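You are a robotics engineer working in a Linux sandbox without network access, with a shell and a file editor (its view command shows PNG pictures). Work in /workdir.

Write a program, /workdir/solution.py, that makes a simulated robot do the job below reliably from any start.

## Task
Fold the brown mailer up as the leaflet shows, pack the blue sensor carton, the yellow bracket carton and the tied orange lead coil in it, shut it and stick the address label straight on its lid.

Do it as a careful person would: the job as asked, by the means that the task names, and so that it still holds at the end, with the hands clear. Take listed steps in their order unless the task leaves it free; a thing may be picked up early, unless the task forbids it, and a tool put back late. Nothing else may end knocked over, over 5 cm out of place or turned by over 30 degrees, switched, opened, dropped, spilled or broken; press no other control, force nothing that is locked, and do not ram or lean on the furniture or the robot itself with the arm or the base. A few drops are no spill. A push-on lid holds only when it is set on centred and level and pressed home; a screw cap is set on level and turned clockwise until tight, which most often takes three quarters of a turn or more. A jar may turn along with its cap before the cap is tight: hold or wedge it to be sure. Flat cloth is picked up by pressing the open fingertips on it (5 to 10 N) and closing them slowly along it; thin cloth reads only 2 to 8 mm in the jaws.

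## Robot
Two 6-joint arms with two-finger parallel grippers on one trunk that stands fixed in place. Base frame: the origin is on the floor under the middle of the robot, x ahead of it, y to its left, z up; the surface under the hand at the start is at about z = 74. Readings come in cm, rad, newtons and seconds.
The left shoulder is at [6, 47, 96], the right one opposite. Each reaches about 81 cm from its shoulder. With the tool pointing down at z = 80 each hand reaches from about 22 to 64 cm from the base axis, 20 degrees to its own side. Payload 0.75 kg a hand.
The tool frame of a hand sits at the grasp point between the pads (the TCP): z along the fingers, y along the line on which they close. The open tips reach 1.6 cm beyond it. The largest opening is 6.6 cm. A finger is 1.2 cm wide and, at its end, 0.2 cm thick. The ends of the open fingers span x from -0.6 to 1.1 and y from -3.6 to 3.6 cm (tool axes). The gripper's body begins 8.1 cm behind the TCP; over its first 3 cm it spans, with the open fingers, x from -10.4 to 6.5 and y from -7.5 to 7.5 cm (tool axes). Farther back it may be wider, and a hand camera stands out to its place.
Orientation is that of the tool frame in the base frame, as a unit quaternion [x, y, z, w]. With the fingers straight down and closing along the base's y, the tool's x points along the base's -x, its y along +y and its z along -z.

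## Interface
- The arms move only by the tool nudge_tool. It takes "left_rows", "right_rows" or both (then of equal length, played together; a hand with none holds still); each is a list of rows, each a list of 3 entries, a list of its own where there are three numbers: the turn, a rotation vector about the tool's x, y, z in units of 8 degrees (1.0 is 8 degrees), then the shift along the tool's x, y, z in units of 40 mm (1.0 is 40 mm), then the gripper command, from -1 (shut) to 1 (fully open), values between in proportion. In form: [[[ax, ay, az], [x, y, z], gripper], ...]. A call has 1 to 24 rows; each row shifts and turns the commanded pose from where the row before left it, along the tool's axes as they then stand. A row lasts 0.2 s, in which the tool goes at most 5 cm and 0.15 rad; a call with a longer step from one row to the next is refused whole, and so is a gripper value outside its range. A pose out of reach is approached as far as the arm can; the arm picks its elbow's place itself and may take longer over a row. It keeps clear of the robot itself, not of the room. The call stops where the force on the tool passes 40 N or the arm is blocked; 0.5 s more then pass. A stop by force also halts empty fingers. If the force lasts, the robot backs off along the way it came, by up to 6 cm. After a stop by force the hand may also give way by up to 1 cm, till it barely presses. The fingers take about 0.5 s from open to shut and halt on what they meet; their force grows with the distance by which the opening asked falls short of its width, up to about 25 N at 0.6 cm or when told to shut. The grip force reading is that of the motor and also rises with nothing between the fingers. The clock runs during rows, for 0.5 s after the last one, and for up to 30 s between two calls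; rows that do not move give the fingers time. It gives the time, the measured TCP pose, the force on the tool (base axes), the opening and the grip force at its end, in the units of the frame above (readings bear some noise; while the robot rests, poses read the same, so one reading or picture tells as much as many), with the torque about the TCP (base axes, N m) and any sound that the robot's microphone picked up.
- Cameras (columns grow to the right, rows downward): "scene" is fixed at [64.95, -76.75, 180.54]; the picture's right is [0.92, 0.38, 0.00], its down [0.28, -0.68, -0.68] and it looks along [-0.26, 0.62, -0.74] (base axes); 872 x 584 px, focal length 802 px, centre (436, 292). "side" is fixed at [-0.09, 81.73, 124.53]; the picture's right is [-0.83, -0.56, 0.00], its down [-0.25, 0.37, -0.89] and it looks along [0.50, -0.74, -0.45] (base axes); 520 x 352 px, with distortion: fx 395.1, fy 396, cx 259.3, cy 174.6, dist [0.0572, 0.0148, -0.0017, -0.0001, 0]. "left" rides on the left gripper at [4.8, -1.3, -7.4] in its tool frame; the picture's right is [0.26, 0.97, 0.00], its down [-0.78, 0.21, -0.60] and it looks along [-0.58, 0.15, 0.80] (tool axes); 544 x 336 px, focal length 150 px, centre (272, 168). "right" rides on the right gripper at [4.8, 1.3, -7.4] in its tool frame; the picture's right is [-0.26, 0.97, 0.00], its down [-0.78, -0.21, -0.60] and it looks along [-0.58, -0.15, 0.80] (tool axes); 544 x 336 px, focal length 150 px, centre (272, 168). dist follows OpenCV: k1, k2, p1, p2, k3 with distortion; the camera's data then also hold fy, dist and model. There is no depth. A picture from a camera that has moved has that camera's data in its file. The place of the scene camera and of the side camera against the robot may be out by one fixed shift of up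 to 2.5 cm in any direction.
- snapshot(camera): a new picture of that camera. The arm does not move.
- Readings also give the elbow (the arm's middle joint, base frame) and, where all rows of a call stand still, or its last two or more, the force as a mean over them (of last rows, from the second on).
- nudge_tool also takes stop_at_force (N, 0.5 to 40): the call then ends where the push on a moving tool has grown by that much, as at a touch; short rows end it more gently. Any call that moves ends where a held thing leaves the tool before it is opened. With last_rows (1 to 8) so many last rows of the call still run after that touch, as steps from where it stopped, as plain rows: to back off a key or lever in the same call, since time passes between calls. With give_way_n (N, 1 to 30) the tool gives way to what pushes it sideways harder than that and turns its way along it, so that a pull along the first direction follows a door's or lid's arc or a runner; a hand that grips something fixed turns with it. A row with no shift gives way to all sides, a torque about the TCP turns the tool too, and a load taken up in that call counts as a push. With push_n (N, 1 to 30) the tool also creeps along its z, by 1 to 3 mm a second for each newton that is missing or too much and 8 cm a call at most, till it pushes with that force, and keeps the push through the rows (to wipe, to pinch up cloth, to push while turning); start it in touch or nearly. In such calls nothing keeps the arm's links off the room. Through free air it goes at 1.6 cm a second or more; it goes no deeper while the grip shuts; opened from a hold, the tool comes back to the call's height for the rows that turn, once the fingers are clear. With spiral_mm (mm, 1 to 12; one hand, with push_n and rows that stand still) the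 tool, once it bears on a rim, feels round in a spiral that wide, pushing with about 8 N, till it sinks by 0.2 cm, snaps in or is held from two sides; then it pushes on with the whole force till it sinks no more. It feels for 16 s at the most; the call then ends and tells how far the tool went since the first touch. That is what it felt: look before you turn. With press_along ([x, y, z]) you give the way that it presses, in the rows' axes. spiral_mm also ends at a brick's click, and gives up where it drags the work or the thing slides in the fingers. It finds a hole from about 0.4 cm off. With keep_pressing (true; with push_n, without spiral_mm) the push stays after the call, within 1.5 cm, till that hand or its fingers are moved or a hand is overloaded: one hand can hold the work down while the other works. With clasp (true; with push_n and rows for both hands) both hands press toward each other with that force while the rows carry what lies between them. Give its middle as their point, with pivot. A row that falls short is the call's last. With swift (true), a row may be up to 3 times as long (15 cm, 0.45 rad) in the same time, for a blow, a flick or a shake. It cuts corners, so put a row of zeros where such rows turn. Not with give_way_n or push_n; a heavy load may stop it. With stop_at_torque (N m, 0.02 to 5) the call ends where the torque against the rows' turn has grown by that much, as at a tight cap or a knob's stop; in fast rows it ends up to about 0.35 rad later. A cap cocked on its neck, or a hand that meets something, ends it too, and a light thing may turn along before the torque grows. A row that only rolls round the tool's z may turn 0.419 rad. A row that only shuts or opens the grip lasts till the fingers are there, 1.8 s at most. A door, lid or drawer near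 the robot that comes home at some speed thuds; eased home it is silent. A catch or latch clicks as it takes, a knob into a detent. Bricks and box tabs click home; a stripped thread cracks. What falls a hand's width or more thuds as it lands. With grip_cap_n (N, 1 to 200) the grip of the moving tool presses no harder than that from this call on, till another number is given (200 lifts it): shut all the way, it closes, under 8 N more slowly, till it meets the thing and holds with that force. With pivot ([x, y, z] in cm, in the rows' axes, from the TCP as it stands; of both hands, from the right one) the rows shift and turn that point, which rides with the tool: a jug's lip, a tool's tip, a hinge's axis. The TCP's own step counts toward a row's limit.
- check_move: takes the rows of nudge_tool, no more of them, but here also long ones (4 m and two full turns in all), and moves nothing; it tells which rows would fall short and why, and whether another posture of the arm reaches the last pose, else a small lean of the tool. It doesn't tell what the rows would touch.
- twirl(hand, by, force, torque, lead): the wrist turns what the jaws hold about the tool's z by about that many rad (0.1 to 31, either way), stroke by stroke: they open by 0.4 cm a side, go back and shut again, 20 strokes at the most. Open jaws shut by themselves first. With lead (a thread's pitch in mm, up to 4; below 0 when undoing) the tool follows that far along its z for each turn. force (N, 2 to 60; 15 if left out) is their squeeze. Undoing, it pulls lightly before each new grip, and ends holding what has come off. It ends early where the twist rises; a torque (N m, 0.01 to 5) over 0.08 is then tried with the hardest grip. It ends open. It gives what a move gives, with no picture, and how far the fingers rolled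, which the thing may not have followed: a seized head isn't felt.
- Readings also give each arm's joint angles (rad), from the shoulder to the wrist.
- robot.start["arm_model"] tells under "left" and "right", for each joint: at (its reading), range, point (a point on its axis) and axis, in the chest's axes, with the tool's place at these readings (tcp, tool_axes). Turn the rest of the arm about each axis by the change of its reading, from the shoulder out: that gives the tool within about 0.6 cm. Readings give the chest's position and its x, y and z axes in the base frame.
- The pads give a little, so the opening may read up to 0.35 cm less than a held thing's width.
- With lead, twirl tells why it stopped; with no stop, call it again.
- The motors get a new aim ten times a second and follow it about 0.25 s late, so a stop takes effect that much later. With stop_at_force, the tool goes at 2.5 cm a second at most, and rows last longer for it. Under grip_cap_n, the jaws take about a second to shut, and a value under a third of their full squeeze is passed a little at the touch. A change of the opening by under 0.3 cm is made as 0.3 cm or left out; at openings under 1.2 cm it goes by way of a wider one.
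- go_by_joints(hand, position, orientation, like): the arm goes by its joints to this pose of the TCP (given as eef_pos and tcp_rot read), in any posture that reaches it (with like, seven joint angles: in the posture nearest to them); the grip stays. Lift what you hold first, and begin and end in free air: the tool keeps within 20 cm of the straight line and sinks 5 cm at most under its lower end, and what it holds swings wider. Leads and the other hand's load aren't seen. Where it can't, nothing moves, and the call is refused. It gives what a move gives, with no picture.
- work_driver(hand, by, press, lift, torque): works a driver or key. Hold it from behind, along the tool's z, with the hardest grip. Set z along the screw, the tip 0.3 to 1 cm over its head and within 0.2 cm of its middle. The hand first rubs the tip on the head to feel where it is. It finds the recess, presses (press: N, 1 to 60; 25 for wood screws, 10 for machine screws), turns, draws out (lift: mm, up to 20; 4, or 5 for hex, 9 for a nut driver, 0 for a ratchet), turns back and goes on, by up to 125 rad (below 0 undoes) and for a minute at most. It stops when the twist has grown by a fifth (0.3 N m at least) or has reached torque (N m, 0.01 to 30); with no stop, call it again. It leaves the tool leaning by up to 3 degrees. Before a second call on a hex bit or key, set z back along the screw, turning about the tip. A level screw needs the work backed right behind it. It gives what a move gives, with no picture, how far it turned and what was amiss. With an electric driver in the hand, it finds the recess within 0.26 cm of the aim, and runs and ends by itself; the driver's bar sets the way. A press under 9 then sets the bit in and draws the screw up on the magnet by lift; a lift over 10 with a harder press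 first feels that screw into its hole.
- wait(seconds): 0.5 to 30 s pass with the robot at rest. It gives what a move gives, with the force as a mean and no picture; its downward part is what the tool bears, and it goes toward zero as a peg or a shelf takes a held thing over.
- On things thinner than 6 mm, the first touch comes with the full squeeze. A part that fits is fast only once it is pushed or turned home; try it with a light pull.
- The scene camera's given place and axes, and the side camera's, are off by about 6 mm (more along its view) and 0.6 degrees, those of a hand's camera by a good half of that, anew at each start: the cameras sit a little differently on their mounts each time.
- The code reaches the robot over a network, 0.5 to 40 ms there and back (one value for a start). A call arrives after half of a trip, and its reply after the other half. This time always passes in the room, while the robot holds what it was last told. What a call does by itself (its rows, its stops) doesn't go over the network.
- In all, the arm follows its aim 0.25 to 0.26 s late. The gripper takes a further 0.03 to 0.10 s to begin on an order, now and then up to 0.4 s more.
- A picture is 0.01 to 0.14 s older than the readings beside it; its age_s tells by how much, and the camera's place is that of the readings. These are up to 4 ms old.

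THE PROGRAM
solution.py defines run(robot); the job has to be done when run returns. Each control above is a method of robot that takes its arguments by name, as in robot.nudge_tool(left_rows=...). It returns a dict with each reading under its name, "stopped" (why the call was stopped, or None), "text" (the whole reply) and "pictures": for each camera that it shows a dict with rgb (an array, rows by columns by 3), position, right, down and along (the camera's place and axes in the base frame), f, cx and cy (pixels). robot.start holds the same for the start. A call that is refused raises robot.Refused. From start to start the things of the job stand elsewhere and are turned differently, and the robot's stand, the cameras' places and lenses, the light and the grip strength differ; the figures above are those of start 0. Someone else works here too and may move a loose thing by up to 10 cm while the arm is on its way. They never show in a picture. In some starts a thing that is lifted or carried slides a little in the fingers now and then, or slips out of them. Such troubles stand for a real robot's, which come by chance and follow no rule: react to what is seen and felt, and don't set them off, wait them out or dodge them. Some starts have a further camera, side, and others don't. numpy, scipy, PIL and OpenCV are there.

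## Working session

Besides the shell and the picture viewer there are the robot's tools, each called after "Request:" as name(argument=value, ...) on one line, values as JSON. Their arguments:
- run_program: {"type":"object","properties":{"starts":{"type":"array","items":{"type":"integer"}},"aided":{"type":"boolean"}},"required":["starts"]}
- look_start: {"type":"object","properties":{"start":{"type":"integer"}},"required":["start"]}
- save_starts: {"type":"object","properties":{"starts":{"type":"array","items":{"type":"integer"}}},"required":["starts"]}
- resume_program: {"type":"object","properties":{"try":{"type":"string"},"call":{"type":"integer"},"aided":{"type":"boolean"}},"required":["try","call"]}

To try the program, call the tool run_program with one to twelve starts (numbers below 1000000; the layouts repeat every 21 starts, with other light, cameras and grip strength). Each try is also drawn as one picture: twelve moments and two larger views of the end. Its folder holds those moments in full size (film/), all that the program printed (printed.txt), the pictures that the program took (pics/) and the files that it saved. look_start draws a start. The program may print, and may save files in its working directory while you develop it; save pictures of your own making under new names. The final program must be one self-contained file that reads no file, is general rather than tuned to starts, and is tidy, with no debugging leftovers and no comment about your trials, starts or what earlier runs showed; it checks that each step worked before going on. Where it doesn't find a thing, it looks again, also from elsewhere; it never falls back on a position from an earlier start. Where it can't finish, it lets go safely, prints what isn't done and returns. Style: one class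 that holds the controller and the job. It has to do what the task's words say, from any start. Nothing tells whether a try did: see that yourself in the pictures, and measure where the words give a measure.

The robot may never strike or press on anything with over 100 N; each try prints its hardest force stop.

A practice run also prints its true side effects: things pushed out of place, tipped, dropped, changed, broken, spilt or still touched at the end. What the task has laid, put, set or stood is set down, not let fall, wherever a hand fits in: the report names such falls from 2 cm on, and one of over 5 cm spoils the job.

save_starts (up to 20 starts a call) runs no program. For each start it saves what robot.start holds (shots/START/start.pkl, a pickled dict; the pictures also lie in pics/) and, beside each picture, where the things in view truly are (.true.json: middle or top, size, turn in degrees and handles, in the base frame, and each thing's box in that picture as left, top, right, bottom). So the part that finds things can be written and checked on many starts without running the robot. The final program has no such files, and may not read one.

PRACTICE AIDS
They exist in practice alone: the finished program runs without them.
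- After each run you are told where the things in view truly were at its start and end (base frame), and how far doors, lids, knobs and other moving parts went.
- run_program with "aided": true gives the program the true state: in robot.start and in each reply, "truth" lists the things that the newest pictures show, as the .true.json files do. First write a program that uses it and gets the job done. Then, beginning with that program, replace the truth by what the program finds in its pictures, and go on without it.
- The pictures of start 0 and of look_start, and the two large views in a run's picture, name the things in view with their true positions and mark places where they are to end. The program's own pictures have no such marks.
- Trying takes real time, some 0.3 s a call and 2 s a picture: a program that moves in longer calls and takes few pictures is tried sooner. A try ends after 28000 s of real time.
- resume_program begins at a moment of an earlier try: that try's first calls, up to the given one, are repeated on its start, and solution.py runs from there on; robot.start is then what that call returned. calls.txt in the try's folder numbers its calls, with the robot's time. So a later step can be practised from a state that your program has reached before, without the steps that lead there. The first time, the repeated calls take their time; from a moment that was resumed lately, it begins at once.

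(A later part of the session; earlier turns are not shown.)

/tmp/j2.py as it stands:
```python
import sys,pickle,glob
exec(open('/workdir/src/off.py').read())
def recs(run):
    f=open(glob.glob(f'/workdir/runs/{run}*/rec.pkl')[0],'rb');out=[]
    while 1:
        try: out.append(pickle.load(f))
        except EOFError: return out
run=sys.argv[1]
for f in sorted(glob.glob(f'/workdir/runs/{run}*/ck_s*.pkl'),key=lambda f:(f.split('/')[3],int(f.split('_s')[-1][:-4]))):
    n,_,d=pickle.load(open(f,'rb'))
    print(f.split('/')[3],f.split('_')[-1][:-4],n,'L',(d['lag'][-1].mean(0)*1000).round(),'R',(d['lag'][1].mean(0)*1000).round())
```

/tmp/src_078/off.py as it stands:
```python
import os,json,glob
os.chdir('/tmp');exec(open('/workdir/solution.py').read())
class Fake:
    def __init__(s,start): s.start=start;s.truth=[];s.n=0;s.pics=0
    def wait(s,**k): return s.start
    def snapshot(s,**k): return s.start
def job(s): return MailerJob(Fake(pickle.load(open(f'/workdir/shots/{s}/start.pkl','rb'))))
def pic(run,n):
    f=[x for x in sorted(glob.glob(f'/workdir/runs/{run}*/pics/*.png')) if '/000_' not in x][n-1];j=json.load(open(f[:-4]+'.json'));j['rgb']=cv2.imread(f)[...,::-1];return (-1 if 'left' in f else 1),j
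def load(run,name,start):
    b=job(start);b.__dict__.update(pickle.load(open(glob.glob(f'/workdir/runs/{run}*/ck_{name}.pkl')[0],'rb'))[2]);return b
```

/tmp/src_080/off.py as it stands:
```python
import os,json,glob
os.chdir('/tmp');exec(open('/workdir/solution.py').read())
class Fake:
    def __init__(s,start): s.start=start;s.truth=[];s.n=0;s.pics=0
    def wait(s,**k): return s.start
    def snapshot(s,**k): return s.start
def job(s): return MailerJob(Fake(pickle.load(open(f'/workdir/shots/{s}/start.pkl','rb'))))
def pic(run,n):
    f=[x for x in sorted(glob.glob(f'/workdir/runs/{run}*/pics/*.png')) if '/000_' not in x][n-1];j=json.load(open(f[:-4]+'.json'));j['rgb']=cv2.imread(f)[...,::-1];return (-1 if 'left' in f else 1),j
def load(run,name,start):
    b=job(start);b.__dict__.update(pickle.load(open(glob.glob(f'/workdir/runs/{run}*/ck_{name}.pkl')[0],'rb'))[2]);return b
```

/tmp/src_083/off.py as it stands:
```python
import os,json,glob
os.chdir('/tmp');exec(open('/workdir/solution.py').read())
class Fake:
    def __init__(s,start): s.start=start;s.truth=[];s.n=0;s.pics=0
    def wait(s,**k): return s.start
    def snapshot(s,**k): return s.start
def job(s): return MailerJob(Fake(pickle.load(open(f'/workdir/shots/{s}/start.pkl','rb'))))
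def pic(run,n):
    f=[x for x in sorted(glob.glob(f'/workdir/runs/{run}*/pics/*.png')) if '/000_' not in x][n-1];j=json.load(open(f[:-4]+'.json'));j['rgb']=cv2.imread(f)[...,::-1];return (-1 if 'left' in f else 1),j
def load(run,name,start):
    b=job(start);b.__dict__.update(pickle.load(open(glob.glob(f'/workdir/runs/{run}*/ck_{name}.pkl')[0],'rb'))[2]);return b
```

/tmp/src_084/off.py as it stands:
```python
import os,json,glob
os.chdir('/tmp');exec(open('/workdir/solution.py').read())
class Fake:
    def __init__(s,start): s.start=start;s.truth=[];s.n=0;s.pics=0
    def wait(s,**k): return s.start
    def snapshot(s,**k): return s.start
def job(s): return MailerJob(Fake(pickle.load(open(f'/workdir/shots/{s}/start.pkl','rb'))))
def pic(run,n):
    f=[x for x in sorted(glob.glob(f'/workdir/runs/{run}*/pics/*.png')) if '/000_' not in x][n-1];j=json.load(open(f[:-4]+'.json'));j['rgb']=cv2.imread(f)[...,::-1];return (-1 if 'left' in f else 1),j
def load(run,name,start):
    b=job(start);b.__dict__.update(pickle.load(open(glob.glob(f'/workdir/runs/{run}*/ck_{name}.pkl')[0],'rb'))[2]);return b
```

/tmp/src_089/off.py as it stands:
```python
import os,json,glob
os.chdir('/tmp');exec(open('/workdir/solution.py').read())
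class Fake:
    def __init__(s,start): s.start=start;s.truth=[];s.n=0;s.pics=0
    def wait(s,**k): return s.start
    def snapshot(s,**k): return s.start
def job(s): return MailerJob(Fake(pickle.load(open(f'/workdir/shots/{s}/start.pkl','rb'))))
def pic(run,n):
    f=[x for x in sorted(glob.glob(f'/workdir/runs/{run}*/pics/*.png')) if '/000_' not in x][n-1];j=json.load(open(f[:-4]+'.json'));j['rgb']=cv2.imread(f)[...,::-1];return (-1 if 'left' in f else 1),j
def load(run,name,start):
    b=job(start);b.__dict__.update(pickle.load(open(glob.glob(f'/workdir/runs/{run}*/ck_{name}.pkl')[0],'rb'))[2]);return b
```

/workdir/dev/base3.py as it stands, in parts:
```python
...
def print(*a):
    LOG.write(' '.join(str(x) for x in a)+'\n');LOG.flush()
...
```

```bash
cd /workdir; sed -n '/## 10/,$p' runs/090_start78/log.txt | cut -c1-135 | head -36; echo; sed -n '/## 3/,/## 8/p' runs/090_start66/log.txt | cut -c1-170 | head -90
```

```text
## 10 crease the tuck
 look pic75 l ok 314 0.50 [ 39.6   2.7 -89.2] err [ 0.1 -0.5 -1.2] front=89 back=89 fearL=90 bearL=90(90) outerL=90(90) ridgeL=80(80) i
 look pic76 r ok 346 0.50 [ 39.6   2.7 -89.2] err [ 0.1 -0.5 -1.2] front=89 back=89 fearL=90 bearL=90(90) outerL=90(90) ridgeL=80(80) i
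  367 t=644 tuck l tip [-1.1  5.8 19.4] err [-0.1 -0.  -0.6] F [-5. -5. -0.] gap 0.17 33.5
  369 t=652 cranked l tip [-0.7  2.4 17.1] err [ 0.2 -0.4 -0.1] F [ 0. -1. 10.] gap 0.17 33.1
 #370 pic77  TRUE [39.6, 3.6] -87.0  lid=4 tuck=80
== ck s11 373 t=658
## 11 shut the lid
  375 t=665 wings l tip [-11.1   5.7  13.8] err [ 0.1  0.  -0.1] F [-3. -2. -0.] gap 0.17 33.1
  375 t=665 wings r tip [11.3  5.7 11.6] err [ 0.1  0.  -0. ] F [ 3. -4. -0.] gap 0.17 33.0
 #377 pic78 square TRUE [39.3, 2.3] -81.0  lid=-2 tuck=30 wingL=84 wingR=99
  378 t=673 lowered l tip [-7.3 -2.5  9.3] err [ 0.7 -0.1  0.8] F [ 4. -1. 10.] gap 0.21 33.1
  378 t=673 lowered r tip [ 7.6 -0.9  7.1] err [-0.4 -0.2  0. ] F [-1. -2.  3.] gap 0.17 33.6
 look pic79 r ok 238 0.75 [ 39.7   2.1 -88.5] err [-0.  -0.5 -0.5] front=89 back=89 lid=52(50) tuck=33(28) fearL=90(90) bearL=90(90) ou
== ck lowered 381 t=680
  383 t=684 land r tip [7.3 0.7 6.2] err [-0.2 -0.3  0.3] F [ 1. -2.  2.] gap 6.58 0.1
  384 t=686 pinned r tip [7.3 0.7 5.8] err [-0.1 -0.1 -0.4] F [-1. -3. 15.] gap 5.04 0.1
 #387 pic82  TRUE [39.6, 3.4] -89.0  wingL=93 wingR=88
 look pic83 l ok 296 0.75 [ 39.8   2.7 -89.7] err [ 0.2 -0.7 -0.7] front=89(90) back=89(91) lid=52(50) tuck=34(35) fearL=90 bearL=90 ou
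== ck wings 390 t=693
!!! stopped in row 14 (left hand): the held thing left the tool; the commanded pose is now the measured one []
  393 t=702 formed l tip [-0.6 -4.4  9.1] err [ 0.5 -1.  -0.2] F [-2. -4.  0.] gap 3.74 1.4
 #394 pic84 formed TRUE [40.1, 3.3] -90.0  lid=56 tuck=99 wingL=88 wingR=88
  395 t=706 wedge l tip [ 0.1 -4.3  7.2] err [ 1.  -0.3  1.3] F [-0. -3.  5.] gap 3.88 2.7
 #396 pic85  TRUE [40.9, 3.1] -94.0  lid=65 tuck=96 wingL=88 wingR=88
== ck entered 396 t=706
  398 t=711 down l tip [ 0.4 -2.2  8. ] err [0.3 0.1 0.8] F [-0. -1.  3.] gap 6.05 0.9
 #399 pic86 down TRUE [41.7, 3.1] -90.0  lid=78 tuck=54 wingL=89 wingR=89
 look pic87 l ok 333 0.50 [ 41.7   2.5 -91.5] err [ 0.1 -0.7 -1.5] front=89 back=89 lid=56 tuck=53 fearL=90(90) bearL=89(90) outerL=90(
 look pic88 r ok 320 0.50 [ 41.9   2.6 -91. ] err [ 0.3 -0.6 -1. ] front=89 back=89 lid=56 tuck=53 fearL=90(90) bearL=89(90) outerL=90(
 #406 pic91  TRUE [41.6, 3.2] -90.0  wingL=88 wingR=88
 look pic92 r ok 253 0.75 [ 41.9   2.5 -90.9] err [ 0.3 -0.7 -0.9] front=89 back=89 lid=56 tuck=53 fearL=90 bearL=89 outerL=90(90) ridg
== ck lowered 408 t=717
  410 t=722 land r tip [7.2 1.1 6.8] err [-0.2  0.   0.9] F [ 2. -3.  1.] gap 6.58 0.0
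  411 t=723 pinned r tip [7.6 1.1 6. ] err [ 0.3  0.  -0.9] F [-1.  1.  6.] gap 5.11 0.1
 #414 pic95  TRUE [41.7, 4.0] -90.0  lid=54 tuck=54 wingR=88

## 3 raise the back wall
  143 t=205 land r tip [ 5.4 -1.4 -0.1] err [-0.2  0.1  0.4] F [ 7. -5.  4.] gap 6.6 0.0
 look pic31 l ok 182 0.25 [ 32.3   9.3 -88.5] err [ 0.3  0.1 -0.5] 
  148 t=210 land l tip [-16.7   6.6   0. ] err [-0.3 -1.3  0.4] F [-11. -17.  31.] gap 3.53 0.0
  149 t=211 glide l tip [-16.6   6.6   0.1] err [-0.7 -1.2 -0.3] F [-9. -8. 13.] gap 3.58 1.8
  150 t=212 glide l tip [-15.9   7.5   0. ] err [-0.6 -1.5 -0.4] F [ -9. -13.  17.] gap 3.55 0.9
  151 t=214 glide l tip [-15.3   8.3   0. ] err [-0.6 -1.2 -0.4] F [-6. -8.  9.] gap 3.55 0.7
  152 t=215 glide l tip [-15.    8.4   0.1] err [-1.5 -0.6 -0.3] F [-11.  -8.  15.] gap 3.6 2.3
  153 t=216 glide l tip [-13.9   8.    0.1] err [-1.  -0.6 -0.3] F [-3.  2. -1.] gap 3.58 1.1
  154 t=217 seated l tip [-13.9   7.5   0.1] err [ 0.  -0.5  0. ] F [-9.  7.  4.] gap 3.63 3.7
   lever 0 r 5.0 [-13.92   7.53   0.06] [-9.  7.  4.]
   lever 35 r 3.3 [-11.62   5.36   1.98] [-1. -0. -3.]
  157 t=226 pinch l tip [-10.2   6.8   2.5] err [-0.5 -1.1 -0.3] F [ 2.  4. -4.] gap 0.0 26.1
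 #158 pic32 pinched TRUE [32.2, 8.9] -89.0  
 look pic34 l ok 262 0.25 [ 32.4   9.  -90.3] err [ 0.2  0.1 -1.3] 
 look pic34 r ok 259 0.25 [ 32.6   9.  -90. ] err [ 0.4  0.1 -1. ] 
 #166 pic35  TRUE [32.2, 8.9] -89.0  
  171 t=249 land r tip [ 5.6 -1.4 -0.2] err [-0.   0.1  0.3] F [ 8. -3.  4.] gap 6.6 0.1
 look pic36 l ok 182 0.25 [ 32.6   9.  -90.2] err [ 0.4  0.1 -1.2] 
  176 t=254 land l tip [-16.7   6.6   0. ] err [-0.2 -1.3  0.4] F [-12. -19.  32.] gap 3.54 0.7
  177 t=256 glide l tip [-16.6   6.7   0. ] err [-0.6 -1.2 -0.3] F [ -9. -11.  14.] gap 3.56 1.6
  178 t=257 glide l tip [-15.8   7.9   0. ] err [-0.5 -1.2 -0.4] F [-4. -7.  5.] gap 3.53 0.2
  179 t=258 glide l tip [-15.6   8.2   0. ] err [-0.8 -0.9 -0.4] F [-6. -8. 11.] gap 3.55 1.3
  180 t=259 glide l tip [-14.9   8.5   0. ] err [-1.4 -0.3 -0.4] F [-9. -6. 10.] gap 3.58 1.4
  181 t=260 glide l tip [-13.9   8.1   0. ] err [-1.  -0.1 -0.4] F [-3.  3.  2.] gap 3.56 1.5
  182 t=261 seated l tip [-13.9   8.    0.1] err [ 0.  -0.2  0. ] F [-8.  9.  2.] gap 3.62 3.4
   lever 0 r 5.0 [-13.94   7.98   0.06] [-8.  9.  2.]
   lever 36 r 3.0 [-11.38   5.68   1.82] [ 0. -0. -4.]
  185 t=270 pinch l tip [-10.    6.8   2.3] err [-0.3 -1.1 -0.5] F [ 3.  5. -2.] gap 0.0 25.5
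 #186 pic37 pinched TRUE [32.6, 8.5] -92.0  
 look pic39 l ok 248 0.25 [ 32.8   8.7 -92.9] err [ 0.2  0.2 -0.9] 
 look pic39 r ok 275 0.25 [ 32.9   8.7 -92.7] err [ 0.3  0.2 -0.7] 
 #194 pic40  TRUE [32.6, 8.5] -92.0  
  199 t=293 land r tip [ 5.4 -1.4 -0.2] err [-0.2  0.1  0.3] F [ 5. -2.  4.] gap 6.6 0.1
 look pic41 l ok 180 0.25 [ 33.1   8.9 -93. ] err [ 0.3  0.1 -1. ] 
  204 t=298 land l tip [-16.7   7.    0. ] err [-0.3 -0.8  0.4] F [-10. -15.  27.] gap 3.54 0.2
  205 t=300 glide l tip [-16.7   7.    0. ] err [-0.7 -0.9 -0.3] F [ -9. -11.  14.] gap 3.58 1.6
  206 t=301 glide l tip [-16.1   7.7   0.1] err [-0.7 -1.  -0.4] F [-7. -9. 10.] gap 3.55 1.1
  207 t=302 glide l tip [-15.6   8.1   0.1] err [-0.8 -0.8 -0.4] F [-6. -8. 10.] gap 3.56 0.8
  208 t=303 glide l tip [-14.9   8.4   0. ] err [-1.4 -0.3 -0.4] F [-5. -3.  3.] gap 3.58 1.1
  209 t=304 glide l tip [-14.    7.9   0.1] err [-1.  -0.3 -0.4] F [-4.  2. -1.] gap 3.58 2.1
  210 t=305 seated l tip [-14.    7.7   0.1] err [ 0.  -0.2  0. ] F [-8.  8.  2.] gap 3.65 3.0
   lever 0 r 5.0 [-14.03   7.73   0.09] [-8.  8.  2.]
   lever 38 r 3.0 [-11.38   5.53   1.93] [-1. -0. -2.]
  213 t=314 pinch l tip [-8.8  6.7  3.2] err [ 1.  -1.2  0.5] F [8. 5. 3.] gap 0.22 33.3
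 #214 pic42 pinched TRUE [33.1, 8.3] -96.0  bearL=73
  218 t=320 land r tip [18.1 -0.8 -0.1] err [-0.3  0.2  0.4] F [0. 0. 8.] gap 0.0 25.2
 #230 pic43 dwelt TRUE [36.1, 7.9] -99.0  back=140 bearL=-69 bearR=-9
  236 t=374 land r tip [18.5 -1.1 -0.3] err [ 0.  -0.1  0.2] F [ 4. -3.  8.] gap 0.0 25.3
 look pic45 l ok 149 0.50 [  35.6    7.4 -100.9] err [0.7 0.2 0.1] back=84 bearL=-30(-27) bearR=-42(-1)
 look pic45 r ok 201 0.50 [  35.5    7.3 -101. ] err [0.6 0.1 0. ] back=83 bearL=-30(-27)
 #245 pic46  TRUE [34.9, 7.2] -101.0  bearL=-27
== ck s4 245 t=389
## 4 raise the front wall
  250 t=400 land r tip [ 5.6 -1.4 -0.1] err [0.  0.1 0.4] F [ 1. -0.  8.] gap 6.6 0.0
 look pic47 l ok 166 0.25 [  35.3    7.4 -101.2] err [ 0.4  0.1 -0.2] back=83(82) bearL=-30
  255 t=405 land l tip [-16.2  -8.6   0.1] err [ 0.1 -0.7  0.5] F [-12. -15.  33.] gap 3.5 0.5
  256 t=406 glide l tip [-16.2  -8.6   0.1] err [-0.3 -0.6 -0.3] F [-6. -5.  7.] gap 3.51 1.2
  257 t=407 glide l tip [-15.4  -7.9   0.1] err [-0.1 -0.7 -0.4] F [-1. -3.  1.] gap 3.49 0.0
  258 t=408 glide l tip [-14.8  -7.9   0.1] err [-0.1 -0.7 -0.4] F [-1. -2.  1.] gap 3.49 0.0
  259 t=409 glide l tip [-13.8  -7.9   0.1] err [-0.3 -0.7 -0.4] F [-4. -3.  3.] gap 3.51 0.5
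  260 t=410 seated l tip [-13.8  -7.9   0.1] err [-0. -0.  0.] F [-15.   2.  15.] gap 3.59 3.1
   lever 0 r 5.0 [-13.85  -7.89   0.06] [-15.   2.  15.]
   lever 32 r 3.8 [-12.08  -9.39   2.1 ] [-2.  1. -3.]
  264 t=420 pinch l tip [-8.6 -7.6  3.4] err [0.5 0.2 0.6] F [0. 4. 3.] gap 0.18 32.9
 #265 pic48 pinched TRUE [34.7, 7.3] -99.0  back=81 fearL=86
  269 t=426 land r tip [18.1 -0.8  0. ] err [-0.3  0.2  0.5] F [ 7. -3.  8.] gap 0.0 25.8
 #277 pic49 dwelt TRUE [40.9, 6.3] -100.0 tilt 1 fearL=-40 bearL=-26 fearR=-29 outerR=-3 innerR=2
 look pic51 l ok 286 0.50 [  40.9    6.4 -100. ] err [ 0.2  0.1 -1. ] front=90 back=83 lid=-6 bearL=-30 fearR=-13
 look pic51 r ok 258 0.50 [ 41.    6.3 -99.9] err [ 0.3  0.  -0.9] front=89 back=82 lid=-4 bearL=-30 fearR=-15
 #284 pic52  TRUE [40.7, 6.3] -99.0  fearL=-2
== ck s5 284 t=473
## 5 fold the left ears in
  288 t=481 land r tip [18.1  0.2  0.1] err [-0.4  0.2  0.6] F [ 2.  0. 10.] gap 6.59 0.1
 #294 pic53 ear TRUE [40.8, 6.5] -100.0  back=78 fearL=-2 bearL=138 fearR=-14
 #300 pic54 ear TRUE [40.8, 6.5] -100.0  front=78 fearL=165 bearL=79 fearR=-14
 look pic56 l ok 303 0.50 [  40.8    6.5 -100.5] err [ 0.   0.  -0.5] front=79 back=79 lid=-4 fearL=87(96) bearL=87 fearR=-15
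 look pic56 r ok 208 0.50 [  40.9    6.5 -100.3] err [ 0.1 -0.  -0.3] front=79 back=79 fearL=89(96) bearL=85 fearR=-15
ears out []
== ck s6 305 t=520
## 6 fold the right ears in
  308 t=527 land l tip [-18.3  -0.3   0.3] err [ 0.2 -0.3  0.4] F [-3. -8. 17.] gap 6.6 0.0
 #314 pic57 ear TRUE [40.8, 6.5] -100.0  back=74 fearL=96 bearL=79 bearR=146
 #320 pic58 ear TRUE [40.8, 6.5] -100.0  front=76 fearL=96 bearL=79 fearR=159 bearR=84
 look pic60 l ok 295 0.50 [  40.7    6.5 -100.9] err [-0.1  0.  -0.9] front=78 back=73 fearL=90(96) bearL=85 fearR=84 bearR=85(84)
 look pic60 r ok 238 0.50 [  41.     6.6 -100.3] err [ 0.2  0.1 -0.3] front=78 back=74 fearL=91(96) bearL=83 fearR=86 bearR=83(84)
ears out []
== ck s7 325 t=565
## 7 lock the left wall
  328 t=573 front pinch r tip [ 5.1 -6.2  3.1] err [ 0.1 -0.  -0. ] F [-4.  1. 12.] gap 0.18 33.0
```

```bash
cd /workdir; grep -n -B3 -A3 '!!!' runs/090_start66/log.txt | cut -c1-260 | head -30; python3 /tmp/j2.py 090_start66 | head -4; grep -h '!!!' runs/08[0-6]*/log.txt runs/090*/log.txt | sed -E 's/[0-9.-]+/N/g' | cut -c1-220 | sort | uniq -c | sort -rn | head
```

```text
59-   spots [ 1.  23.5] [-6.  -8.7]
60-  87 t=135 land l tip [ 1.  23.6  0.3] err [-0.   0.1  0.4] F [ 1.  9. 16.] gap 0.0 25.7
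61-  91 t=140 land r tip [-5.8 -8.8  0.1] err [ 0.2 -0.1  0.6] F [-9. -3. 10.] gap 0.0 22.7
62:!!! None [('right hand out of reach, approached as far as the arm can', "row 4 (row 4: the arm would meet the robot's body; short by 0.7 cm and 0.0 rad)")]
63-  98 t=150 dragged l tip [19.2 20.9  0.2] err [-0.3  1.3 -0.1] F [-4.  6. 10.] gap 0.0 26.2
64-  98 t=150 dragged r tip [-12.4   9.6  -0.1] err [-0.  -1.6 -0. ] F [-2. -5.  9.] gap 0.0 23.0
65- look pic26 l ok 212 0.25 [ 34.7   4.8 -14.1] err [-0.2 -0.2 -1.1] 
--
171-  328 t=573 front pinch r tip [ 5.1 -6.2  3.1] err [ 0.1 -0.  -0. ] F [-4.  1. 12.] gap 0.18 33.0
172- look pic61 l ok 220 0.25 [ 43.4   3.7 -90.2] err [ 0.2  0.  -0.2] front=87(87) back=74(73) fearL=92(96) bearL=83 fearR=86(92) bearR=82(84)
173- #336 pic62 under TRUE [43.1, 3.6] -89.0 tilt 10 front=80 back=73 fearL=96 fearR=92 bearR=84 outerR=3
174:!!! stopped in row 6 (left hand): the held thing left the tool; the commanded pose is now the measured one []
175- #341 pic63 rolled TRUE [44.1, 2.6] -95.0  front=86 back=74 fearL=94 bearL=89 outerL=89 ridgeL=36 innerL=107 fearR=92 bearR=84
176-  342 t=596 squeezed l tip [-6.7  1.3  2.5] err [2.  0.5 0.6] F [-4. -4.  1.] gap 2.86 27.4
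177- #343 pic64  TRUE [44.0, 2.6] -95.0  front=86 back=75 fearL=92 bearL=89 outerL=90 ridgeL=39 innerL=114 fearR=92 bearR=84
--
200- look pic78 r ok 308 0.50 [ 44.7   3.  -91.9] err [ 0.2  0.2 -0.9] front=89 back=78 fearL=93 bearL=83 outerL=42(41) ridgeL=17(27) innerL=79(68) fearR=88(92) bearR=83(83)
201-  394 t=686 front pinch r tip [ 4.9 -5.4  3.5] err [ 0.1 -0.  -0. ] F [-1. -1.  9.] gap 0.21 33.3
202- look pic79 l ok 234 0.25 [ 44.3   3.7 -90.7] err [ 0.2  0.2 -0.7] front=87(87) back=78(77) fearL=94(91) bearL=83 outerL=41 ridgeL=15(27) innerL=81(68) fearR=87(92) bearR=84(83)
203:!!! stopped in row 9 (left hand): the force on the tool passed its limit at 40 N (the readings are from after the stop); the commanded pose is now the measured one []
204- #402 pic80 rolled TRUE [45.0, 2.5] -95.0  front=87 fearL=105 bearL=95 outerL=91 ridgeL=49 innerL=59 fearR=92 bearR=83
205-  403 t=701 squeezed l tip [-5.2  2.6  6.2] err [3.4 1.8 4.2] F [-2. -2. 19.] gap 0.13 0.0
206- #404 pic81  TRUE [45.0, 2.5] -95.0  front=86 back=81 fearL=96 bearL=108 outerL=86 ridgeL=27 innerL=86 fearR=92
090_start66 s1 25 L [-1. -2.  0.  1.  0. -4.] R [ 1. -0. -4.  0.  3.  3.]
090_start66 s2 81 L [-1. -0. -0.  1. -1. -4.] R [ 1. -0. -4.  0.  3.  3.]
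090_start66 s3 138 L [ -1.  28. -30.   1.  12.  -9.] R [  7.  -2.  -8. -11.   8.  12.]
090_start66 s4 245 L [ -7.  29. -38.   9.   7. -23.] R [  5.  -4.  -6. -10.   9.  11.]
     12 !!! stopped in row N (left hand): the held thing left the tool; the commanded pose is now the measured one []
     11 !!! None [('right hand out of reach, approached as far as the arm can', "row N (row N: the arm would meet the robot's body; short by N cm and N rad)")]
     11 !!! None [('left hand out of reach, approached as far as the arm can', "row N (row N: the arm would meet the robot's body; short by N cm and N rad)")]
      9 !!! stopped in row N (left hand): the force on the tool passed its limit at N N (the readings are from after the stop); the commanded pose is now the measured one []
      1 !!! stopped in row N (left hand): the force on the tool passed its limit at N N (the readings are from after the stop); the commanded pose is now the measured one [('right hand out of reach, approached as far as the arm 
      1 !!! stopped in row N (left hand): the arm was blocked; the commanded pose is now the measured one []
      1 !!! None [('left hand out of reach, approached as far as the arm can', 'row N (row N: the arm is stretched; short by N cm and N rad)')]
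```

```bash
cd /workdir; python3 /tmp/r.py 090_start66 91 101 | cut -c1-330; python3 - <<'EOF'
import pickle,glob
f=open('/workdir/runs/090_start66/rec.pkl','rb')
while 1:
    n,name,kw,o=pickle.load(f)
    if any('reach' in k for k in o): print(o['text']);break
EOF
sed -n '/def land/,/def get_under/p;/def drag/,/def pinch_ear/p' src/p3.py | head -120
```

```text
91 nudge_tool {'right_rows': 1} ('rpos', [41.54, -11.93, 75.74]) ('rforce', [-5.3, -8.0, 10.5]) None []
92 nudge_tool {'right_rows': 2} ('rpos', [41.55, -11.92, 75.74]) ('rforce', [-2.8, -2.9, 9.0]) None []
93 nudge_tool {'left_rows': 4, 'right_rows': 4} ('lpos', [26.9, 23.26, 75.96]) ('lforce', [3.0, -4.2, 6.8]) ('rpos', [39.61, -8.43, 75.69]) ('rforce', [-0.8, -7.5, 10.2]) None []
94 nudge_tool {'left_rows': 4, 'right_rows': 4} ('lpos', [25.24, 26.65, 75.98]) ('lforce', [2.6, -4.3, 7.7]) ('rpos', [37.97, -4.89, 75.69]) ('rforce', [-1.1, -6.9, 8.5]) None []
95 nudge_tool {'left_rows': 5, 'right_rows': 5} ('lpos', [30.16, 29.14, 75.99]) ('lforce', [-4.1, -0.3, 5.7]) ('rpos', [34.01, -5.1, 75.66]) ('rforce', [6.4, 5.1, 5.6]) None []
96 nudge_tool {'left_rows': 5, 'right_rows': 5} ('lpos', [35.16, 29.82, 75.97]) ('lforce', [-8.6, 0.4, 14.3]) ('rpos', [30.65, -4.37, 75.62]) ('rforce', [6.7, 2.8, 9.6]) None []
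97 nudge_tool {'left_rows': 5, 'right_rows': 5} ('lpos', [40.61, 29.17, 75.99]) ('lforce', [-7.3, 0.5, 11.2]) ('rpos', [26.83, -2.49, 75.59]) ('rforce', [2.7, -0.8, 7.0]) None []
98 nudge_tool {'left_rows': 5, 'right_rows': 5} ('lpos', [44.46, 27.8, 75.98]) ('lforce', [-7.0, 2.7, 9.5]) ('rpos', [25.36, -0.91, 75.55]) ('rforce', [1.1, -5.2, 8.7]) None [('right hand out of reach, approached as far as the arm can', "row 4 (row 4: the arm would meet the robot's body; short by 0.7 cm and 0.0 rad)")]
99 nudge_tool {'left_rows': 6, 'right_rows': 6} ('lpos', [43.32, 29.13, 84.81]) ('lforce', [-0.8, -0.1, -2.0]) ('rpos', [25.85, -1.74, 84.82]) ('rforce', [-0.7, 0.1, -2.3]) None []
100 nudge_tool {'left_rows': 5, 'right_rows': 5} ('lpos', [32.14, 29.32, 89.1]) ('lforce', [3.7, -1.5, -1.1]) ('rpos', [33.34, -10.78, 88.52]) ('rforce', [3.8, 3.2, -2.6]) None []
101 snapshot {'camera': 'left'} None []
time: 149.5
left_eef_pos: [44.46, 27.8, 75.98]
left_tcp_rot: [-0.009, 0.998, -0.054, -0.028]
left_force: [-7.0, 2.7, 9.5]
left_ft_torque: [0.0, 0.01, -0.04]
left_finger_gap: 0.0
left_finger_force: 26.2
left_joint angles: [0.407, 0.609, 0.0, 1.756, 0.169, 0.794, 0.304]
left_elbow: [26.21, 38.3, 117.19]
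right_eef_pos: [25.36, -0.91, 75.55]
right_tcp_rot: [-0.04, 0.998, 0.045, -0.002]
right_force: [1.1, -5.2, 8.7]
right_ft_torque: [0.02, -0.07, -0.01]
right_finger_gap: 0.0
right_finger_force: 23.0
right_joint angles: [1.155, 0.747, 0.0, 1.487, 0.058, 0.827, 1.037]
right_elbow: [16.0, -24.29, 113.99]
right hand out of reach, approached as far as the arm can: row 4 (row 4: the arm would meet the robot's body; short by 0.7 cm and 0.0 rad)
left joints allow a turn about the tool's z of: [3.316, -2.618]
right joints allow a turn about the tool's z of: [0.873, 0.0]
chest position: [-0.02, 0.0, 95.98]
chest axes: [[1.0, 0.0, 0.0002], [0.0, 1.0, 0.0001], [-0.0002, -0.0001, 1.0]]
    def land(self, hand, p, finger=0):
        """Lower a fingertip from just above p until something bears it."""
        for depth in (.4, .8, 1.2, 1.6):
            self.go(hand, np.subtract(p, depth * UP), finger=finger, step=.4, free=False)
            if self.tip(hand, finger)[2] > p[2] - depth + .2:
                break
        self.rep('land', hand, finger=finger)  #D
        self.settle(hand)

    def hold(self, hand, u, v, frame, gap, force=22.):
        """Pin the card to the bench with the fingertips."""
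        self.move({hand: [dict(p=[u, v, max(self.tip(hand)[2], 7)], R=frame, gap=gap), dict(p=[u, v, 2.5]),
                          dict(p=[u, v, 1], step=.8)]})
        self.land(hand, [u, v, CARD])
        self.go(hand, F=-force * UP, rows=2)

    def rise(self, *hands, height=9.):
        """Ease off, and draw the tools back along themselves to that height."""
        ways = {}
        for hand in hands:
            self.settle(hand)
            tip, along = self.tip(hand), self.pose(hand)[1][:, 2]
            ways[hand] = [dict(F=[0, 0, 0], rows=2), dict(p=tip + along * min((height - tip[2]) / min(along[2], -.5), 0))]
        self.move(ways)

    def glide(self, hand, spot, frame, gap):
        """Bring the outer fingertip inward just over the bench until the card's edge at that spot stops it."""
        out, spot = hand * U, np.array([*spot, 0.])
        way = dict(finger=-hand, gap=gap, R=frame)
        self.move({hand: [dict(way, p=spot + 2.4 * out + 4 * UP), dict(way, p=spot + 2.4 * out + .7 * UP, step=1.2)]})
        self.land(hand, spot + 2.4 * out, -hand)
        spot[2], correction = self.tip(hand, -hand)[2], np.zeros(3)
        for ahead, height in ((1.9, .3), (1.3, .17), (.7, .07), (-.5, .02), (-1.1, .02), (-1.7, .02)):
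            goal = spot + ahead * out + height * UP
            self.go(hand, goal + correction, finger=-hand, step=.5, free=False)
            correction += (goal - self.tip(hand, -hand)) * [0, 1, .8]
            self.rep('glide', hand, finger=-hand)  #D
            if ahead < 0 and ((self.tip(hand, -hand) - spot) @ out < .3 or np.linalg.norm(self.felt(hand)) > 24):
                break
        self.settle(hand)
        stopped = self.tip(hand, -hand)
        self.move({hand: [dict(F=-2 * out - 6 * UP, rows=2), dict(F=-8 * out - 3 * UP, rows=2)]}, free=False)
        self.rep('seated', hand, finger=-hand)  #D
        return stopped[2] < spot[2] + .35 and (stopped - self.tip(hand, -hand)) @ out < 1.2

    def poke(self, hand, length, top, force=7.):
        """Raise a flat flap by its free edge: push toward its crease and carry the edge up by friction."""
        out, hold = hand * U, self.force[-hand] * UP
        hinge = self.tip(hand, -hand) - length * out
        for _ in range(4):
            self.settle(hand)
            arm = self.tip(hand, -hand) - hinge
            now, radius = np.arctan2(arm[2], arm @ out), np.hypot(arm[2], arm @ out)
            self.log('   lever %.0f r %.1f' % (np.degrees(now), radius), self.tip(hand, -hand), self.felt(hand).round())  #D
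            if now > top - .2 or radius < length - .9:
                break
            ways = [dict(F=-force * out - 2 * UP, rows=2)] if now < .05 else []
            for angle in np.linspace(now, min(now + .5, top), 6)[1:]:
                ray, round_ = np.cos(angle) * out + np.sin(angle) * UP, np.cos(angle) * UP - np.sin(angle) * out
                ways.append(dict(p=hinge + radius * ray, finger=-hand, F=1.5 * round_ - force * ray))
            self.move({hand: ways, -hand: [dict(F=hold + .6 * force * out, rows=2), dict(rows=len(ways) - 1)]}, free=False)
        self.settle(hand)
        self.move({hand: [dict(F=[0, 0, 0], rows=2), dict(p=hinge + (length + 1.3) * out + 2.5 * UP, finger=-hand, step=1.5)],
                   -hand: [dict(F=hold, rows=2), dict(rows=2)]}, free=False)
        return hinge

    def from_base(self, way):
        """A way point given in the base frame, in the mailer's frame."""
        axes = self.mailer_frame()[1]
        return {key: self.local(value) if key == 'p' else axes.T @ value if key in 'RF' else value for key, value in way.items()}

    def drag(self, x, y):
    def drag(self, x, y):
        """One stroke: slide and turn the blank toward its working place under a fingertip of each hand, till one slips off."""
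        """One stroke: slide and turn the blank toward its working place under a fingertip of each hand, till one slips off."""
        axes, swing = self.mailer_frame()[1], np.clip(wrap(-np.pi / 2 - self.state[PLACE[2]]), -1.1, 1.1)
        axes, swing = self.mailer_frame()[1], np.clip(wrap(-np.pi / 2 - self.state[PLACE[2]]), -1.1, 1.1)
        pivot, goal = self.world(4 * V), np.array([x + 4, y, BENCH_Z])
        pivot, goal = self.world(4 * V), np.array([x + 4, y, BENCH_Z])
        stations = [(pivot, 0), ((pivot + goal) / 2, 0)] + [(goal, angle) for angle in np.linspace(0, swing, 5)]
        stations = [(pivot, 0), ((pivot + goal) / 2, 0)] + [(goal, angle) for angle in np.linspace(0, swing, 5)]
        paths = np.array([middle + (self.world(DRAG_SPOTS) - pivot) @ spin(UP, angle).T for middle, angle in stations])
        paths = np.array([middle + (self.world(DRAG_SPOTS) - pivot) @ spin(UP, angle).T for middle, angle in stations])
        nearest = max(self.bench_edge + 3, 25)
        nearest = max(self.bench_edge + 3, 25)
        cost = 5 * np.maximum([nearest, -21] - paths[..., :2].min(0), 0).sum(1) + np.maximum(paths[..., 0].max(0) - 45, 0)
        cost = 5 * np.maximum([nearest, -21] - paths[..., :2].min(0), 0).sum(1) + np.maximum(paths[..., 0].max(0) - 45, 0)
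        far = {hand: np.maximum(np.linalg.norm((paths - SHOULDER[hand])[..., :2], axis=2).max(0) - 57, 0) for hand in NAME}
        far = {hand: np.maximum(np.linalg.norm((paths - SHOULDER[hand])[..., :2], axis=2).max(0) - 57, 0) for hand in NAME}
        chosen = {hand: ((-hand * paths[..., 1]).min(0) - cost - 9 * far[hand] - .1 * np.abs(paths[-1, :, 0] - x)).argmax() for hand in NAME}
        chosen = {hand: ((-hand * paths[..., 1]).min(0) - cost - 9 * far[hand] - .1 * np.abs(paths[-1, :, 0] - x)).argmax() for hand in NAME}
        self.log('   spots', *DRAG_SPOTS[list(chosen.values()), :2])  #D
        self.log('   spots', *DRAG_SPOTS[list(chosen.values()), :2])  #D
        frames = {hand: axes.T @ tool(180, 6, hand * 105) for hand in NAME}
        frames = {hand: axes.T @ tool(180, 6, hand * 105) for hand in NAME}
        self.move({hand: dict(p=DRAG_SPOTS[chosen[hand]] + 8 * UP, R=frames[hand], gap=0) for hand in NAME})
        self.move({hand: dict(p=DRAG_SPOTS[chosen[hand]] + 8 * UP, R=frames[hand], gap=0) for hand in NAME})
        for hand in NAME:
        for hand in NAME:
            self.hold(hand, *DRAG_SPOTS[chosen[hand]][:2], frames[hand], 0, 9)
            self.hold(hand, *DRAG_SPOTS[chosen[hand]][:2], frames[hand], 0, 9)
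        for (middle, angle), starts, ends in zip(stations[1:], paths, paths[1:]):
        for (middle, angle), starts, ends in zip(stations[1:], paths, paths[1:]):
            length, level, ways = np.linalg.norm(ends - starts, axis=1)[list(chosen.values())].max(), {}, {}
            length, level, ways = np.linalg.norm(ends - starts, axis=1)[list(chosen.values())].max(), {}, {}
            for hand, i in chosen.items():
            for hand, i in chosen.items():
                level[hand], press = self.tip(hand)[2], np.clip(.7 * (9 - self.felt(hand)[2]) - self.force[hand][2], 7, 22)
                level[hand], press = self.tip(hand)[2], np.clip(.7 * (9 - self.felt(hand)[2]) - self.force[hand][2], 7, 22)
                way = self.from_base(dict(p=ends[i] + level[hand] * UP, F=3 * unit(ends[i] - starts[i] + 1e-6) - hand * V - press * UP))
                way = self.from_base(dict(p=ends[i] + level[hand] * UP, F=3 * unit(ends[i] - starts[i] + 1e-6) - hand * V - press * UP))
                ways[hand] = [dict(F=way['F']), dict(way, rows=1 + int(length / 1.5))]
                ways[hand] = [dict(F=way['F']), dict(way, rows=1 + int(length / 1.5))]
            if not self.move(ways, free=False) or any(self.tip(hand)[2] < level[hand] - .12 for hand in NAME):
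            if not self.move(ways, free=False) or any(self.tip(hand)[2] < level[hand] - .12 for hand in NAME):
                self.log('   OFF', *[(self.felt(h).round(), self.tip(h)[2].round(2).item()) for h in NAME])  #D
                self.log('   OFF', *[(self.felt(h).round(), self.tip(h)[2].round(2).item()) for h in NAME])  #D
                break
                break
        self.rep('dragged', LEFT, RIGHT)  #D
```

```bash
cd /workdir; python3 - <<'EOF'
import pickle,glob
for d in sorted(glob.glob('/workdir/runs/0[6-9]*')):
    try:f=open(d+'/rec.pkl','rb')
    except: continue
    t=0
    while 1:
        try:n,name,kw,o=pickle.load(f)
        except EOFError:break
        k=[k for k in o if 'reach' in k]
        if k: print(d[-11:],n,{a[0]:len(b) for a,b in kw.items()},'dt %.1f'%(o['time']-t),k[0][:5],o[k[0]][:110])
        t=o.get('time',t)
EOF
```

```text
064_start20 300 {'r': 10} dt 2.1 right row 8 (row 8: the arm would meet the robot's body; short by 0.4 cm and 0.0 rad)
064_start20 303 {'r': 7} dt 1.8 right row 6 (row 6: the arm would meet the robot's body; short by 0.3 cm and 0.0 rad)
/072_start0 81 {'l': 17, 'r': 17} dt 4.0 right row 17 (row 17: the arm would meet the robot's body; short by 0.4 cm and 0.0 rad)
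/076_start3 82 {'l': 22, 'r': 22} dt 4.8 right row 22 (row 22: the arm would meet the robot's body; short by 0.4 cm and 0.0 rad)
/080_start3 93 {'l': 22, 'r': 22} dt 5.1 right row 22 (row 22: the arm would meet the robot's body; short by 0.4 cm and 0.0 rad)
080_start32 464 {'r': 13} dt 3.1 right row 13 (row 13: the arm would meet the robot's body; short by 0.3 cm and 0.0 rad)
081_start22 332 {'l': 5} dt 1.3 left  row 4 (row 4: the arm would meet the robot's body; short by 0.8 cm and 0.0 rad)
081_start22 334 {'l': 3} dt 0.8 left  row 1 (row 1: the arm would meet the robot's body; short by 2.5 cm and 0.017 rad)
081_start22 335 {'l': 4} dt 0.8 left  row 1 (row 1: the arm would meet the robot's body; short by 4.1 cm and 0.052 rad)
081_start22 336 {'l': 2} dt 0.7 left  row 1 (row 1: the arm would meet the robot's body; short by 3.1 cm and 0.035 rad)
081_start22 338 {'l': 9} dt 1.8 left  row 5 (row 5: the arm would meet the robot's body; short by 1.0 cm and 0.017 rad)
081_start22 339 {'l': 3} dt 0.7 left  row 1 (row 1: the arm would meet the robot's body; short by 4.1 cm and 0.017 rad)
081_start22 348 {'l': 3} dt 0.8 left  row 1 (row 1: the arm would meet the robot's body; short by 0.8 cm and 0.017 rad)
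081_start22 349 {'l': 4} dt 0.8 left  row 1 (row 1: the arm would meet the robot's body; short by 2.8 cm and 0.052 rad)
081_start22 350 {'l': 2} dt 0.7 left  row 1 (row 1: the arm would meet the robot's body; short by 2.3 cm and 0.052 rad)
081_start22 352 {'l': 9} dt 1.6 left  row 5 (row 5: the arm would meet the robot's body; short by 1.5 cm and 0.017 rad)
081_start22 353 {'l': 3} dt 0.7 left  row 1 (row 1: the arm would meet the robot's body; short by 4.2 cm and 0.035 rad)
081_start22 369 {'l': 9} dt 1.0 left  row 1 (row 1: the arm is stretched; short by 2.7 cm and 0.035 rad)
081_start41 404 {'r': 9} dt 2.0 right row 7 (row 7: the arm would meet the robot's body; short by 0.4 cm and 0.0 rad)
081_start41 405 {'r': 23} dt 0.7 right row 1 (row 1: the arm would meet the robot's body; short by 0.5 cm and 0.0 rad)Traceback (most recent call last):
  File "<stdin>", line 10, in <module>
KeyError: 'time'
```

```bash
cd /workdir; for r in runs/08[0136]* runs/090*; do [ -f $r/log.txt ] && sed -n '/## 11/,/## 12/p' $r/log.txt | grep -A2 "down TRUE" | grep -E "look.* r " | grep -oE "(lid|tuck)=[-0-9()]+" | tr '\n' ' ' | sed 's/$/|/'; done | tr -d '\n' | fold -w 200; echo; sed -n '/def roll_wall/,$p' src/p3.py
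```

```text
lid=85 tuck=87 |lid=85 tuck=87 |lid=119 tuck=85 |lid=121 tuck=85 |lid=85 tuck=88 |lid=123 tuck=85 |lid=86 tuck=89 |lid=85 tuck=86 |lid=85 tuck=86 |lid=85 tuck=88 |lid=85 tuck=87 |lid=85 tuck=92 |lid=1
22 tuck=85 |lid=85 tuck=89 |lid=85 tuck=86 |lid=85 tuck=91 |lid=85 tuck=88 |lid=85 tuck=87 |lid=85 tuck=88 |lid=85 tuck=88 |lid=119 tuck=85 |lid=85 tuck=89 |lid=85 tuck=91 |lid=85 tuck=87 |lid=127 tuc
k=85 |lid=86 tuck=87 |lid=85 tuck=86 |lid=85 tuck=86 |lid=85 tuck=91 |lid=85 tuck=85 |lid=123 tuck=85 |lid=121 tuck=85 |lid=121 tuck=85 |lid=123 tuck=85 |lid=63 tuck=51 lid=65 tuck=55 lid=67 tuck=53 |
lid=85 tuck=88 |lid=86 tuck=88 |lid=85 tuck=87 |lid=85 tuck=86 |lid=85 tuck=86 |lid=56 tuck=53 lid=58 tuck=54 lid=62 tuck=55 lid=63 tuck=55 lid=63 tuck=55 |lid=122 tuck=85 |
    def roll_wall(self, hand, path):
        """Roll a side flap over the ears, and work it down until its tabs click into their slots. Its thickness."""
        self.move({hand: self.roll_ways(hand, path)}, step=1, free=False)
        self.peek('rolled')  #D
        thickness, u = self.squeeze_wall(hand), self.tip(hand)[0]
        if .6 < thickness < 1.2 and not self.clicks:
            self.draw_wall(hand, 11)
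            if not self.clicks:
                self.move({hand: [dict(p=[u, .7, 2.2], F=[0, 0, 0], rows=3), dict(gap=0, rows=3), dict(rows=1)]}, free=False)
                self.draw_wall(hand, 13)
            if not self.clicks:
                self.press_ridge(hand, u - .15 * hand)
        self.let_go(hand, gap=4.5)
        return thickness
```

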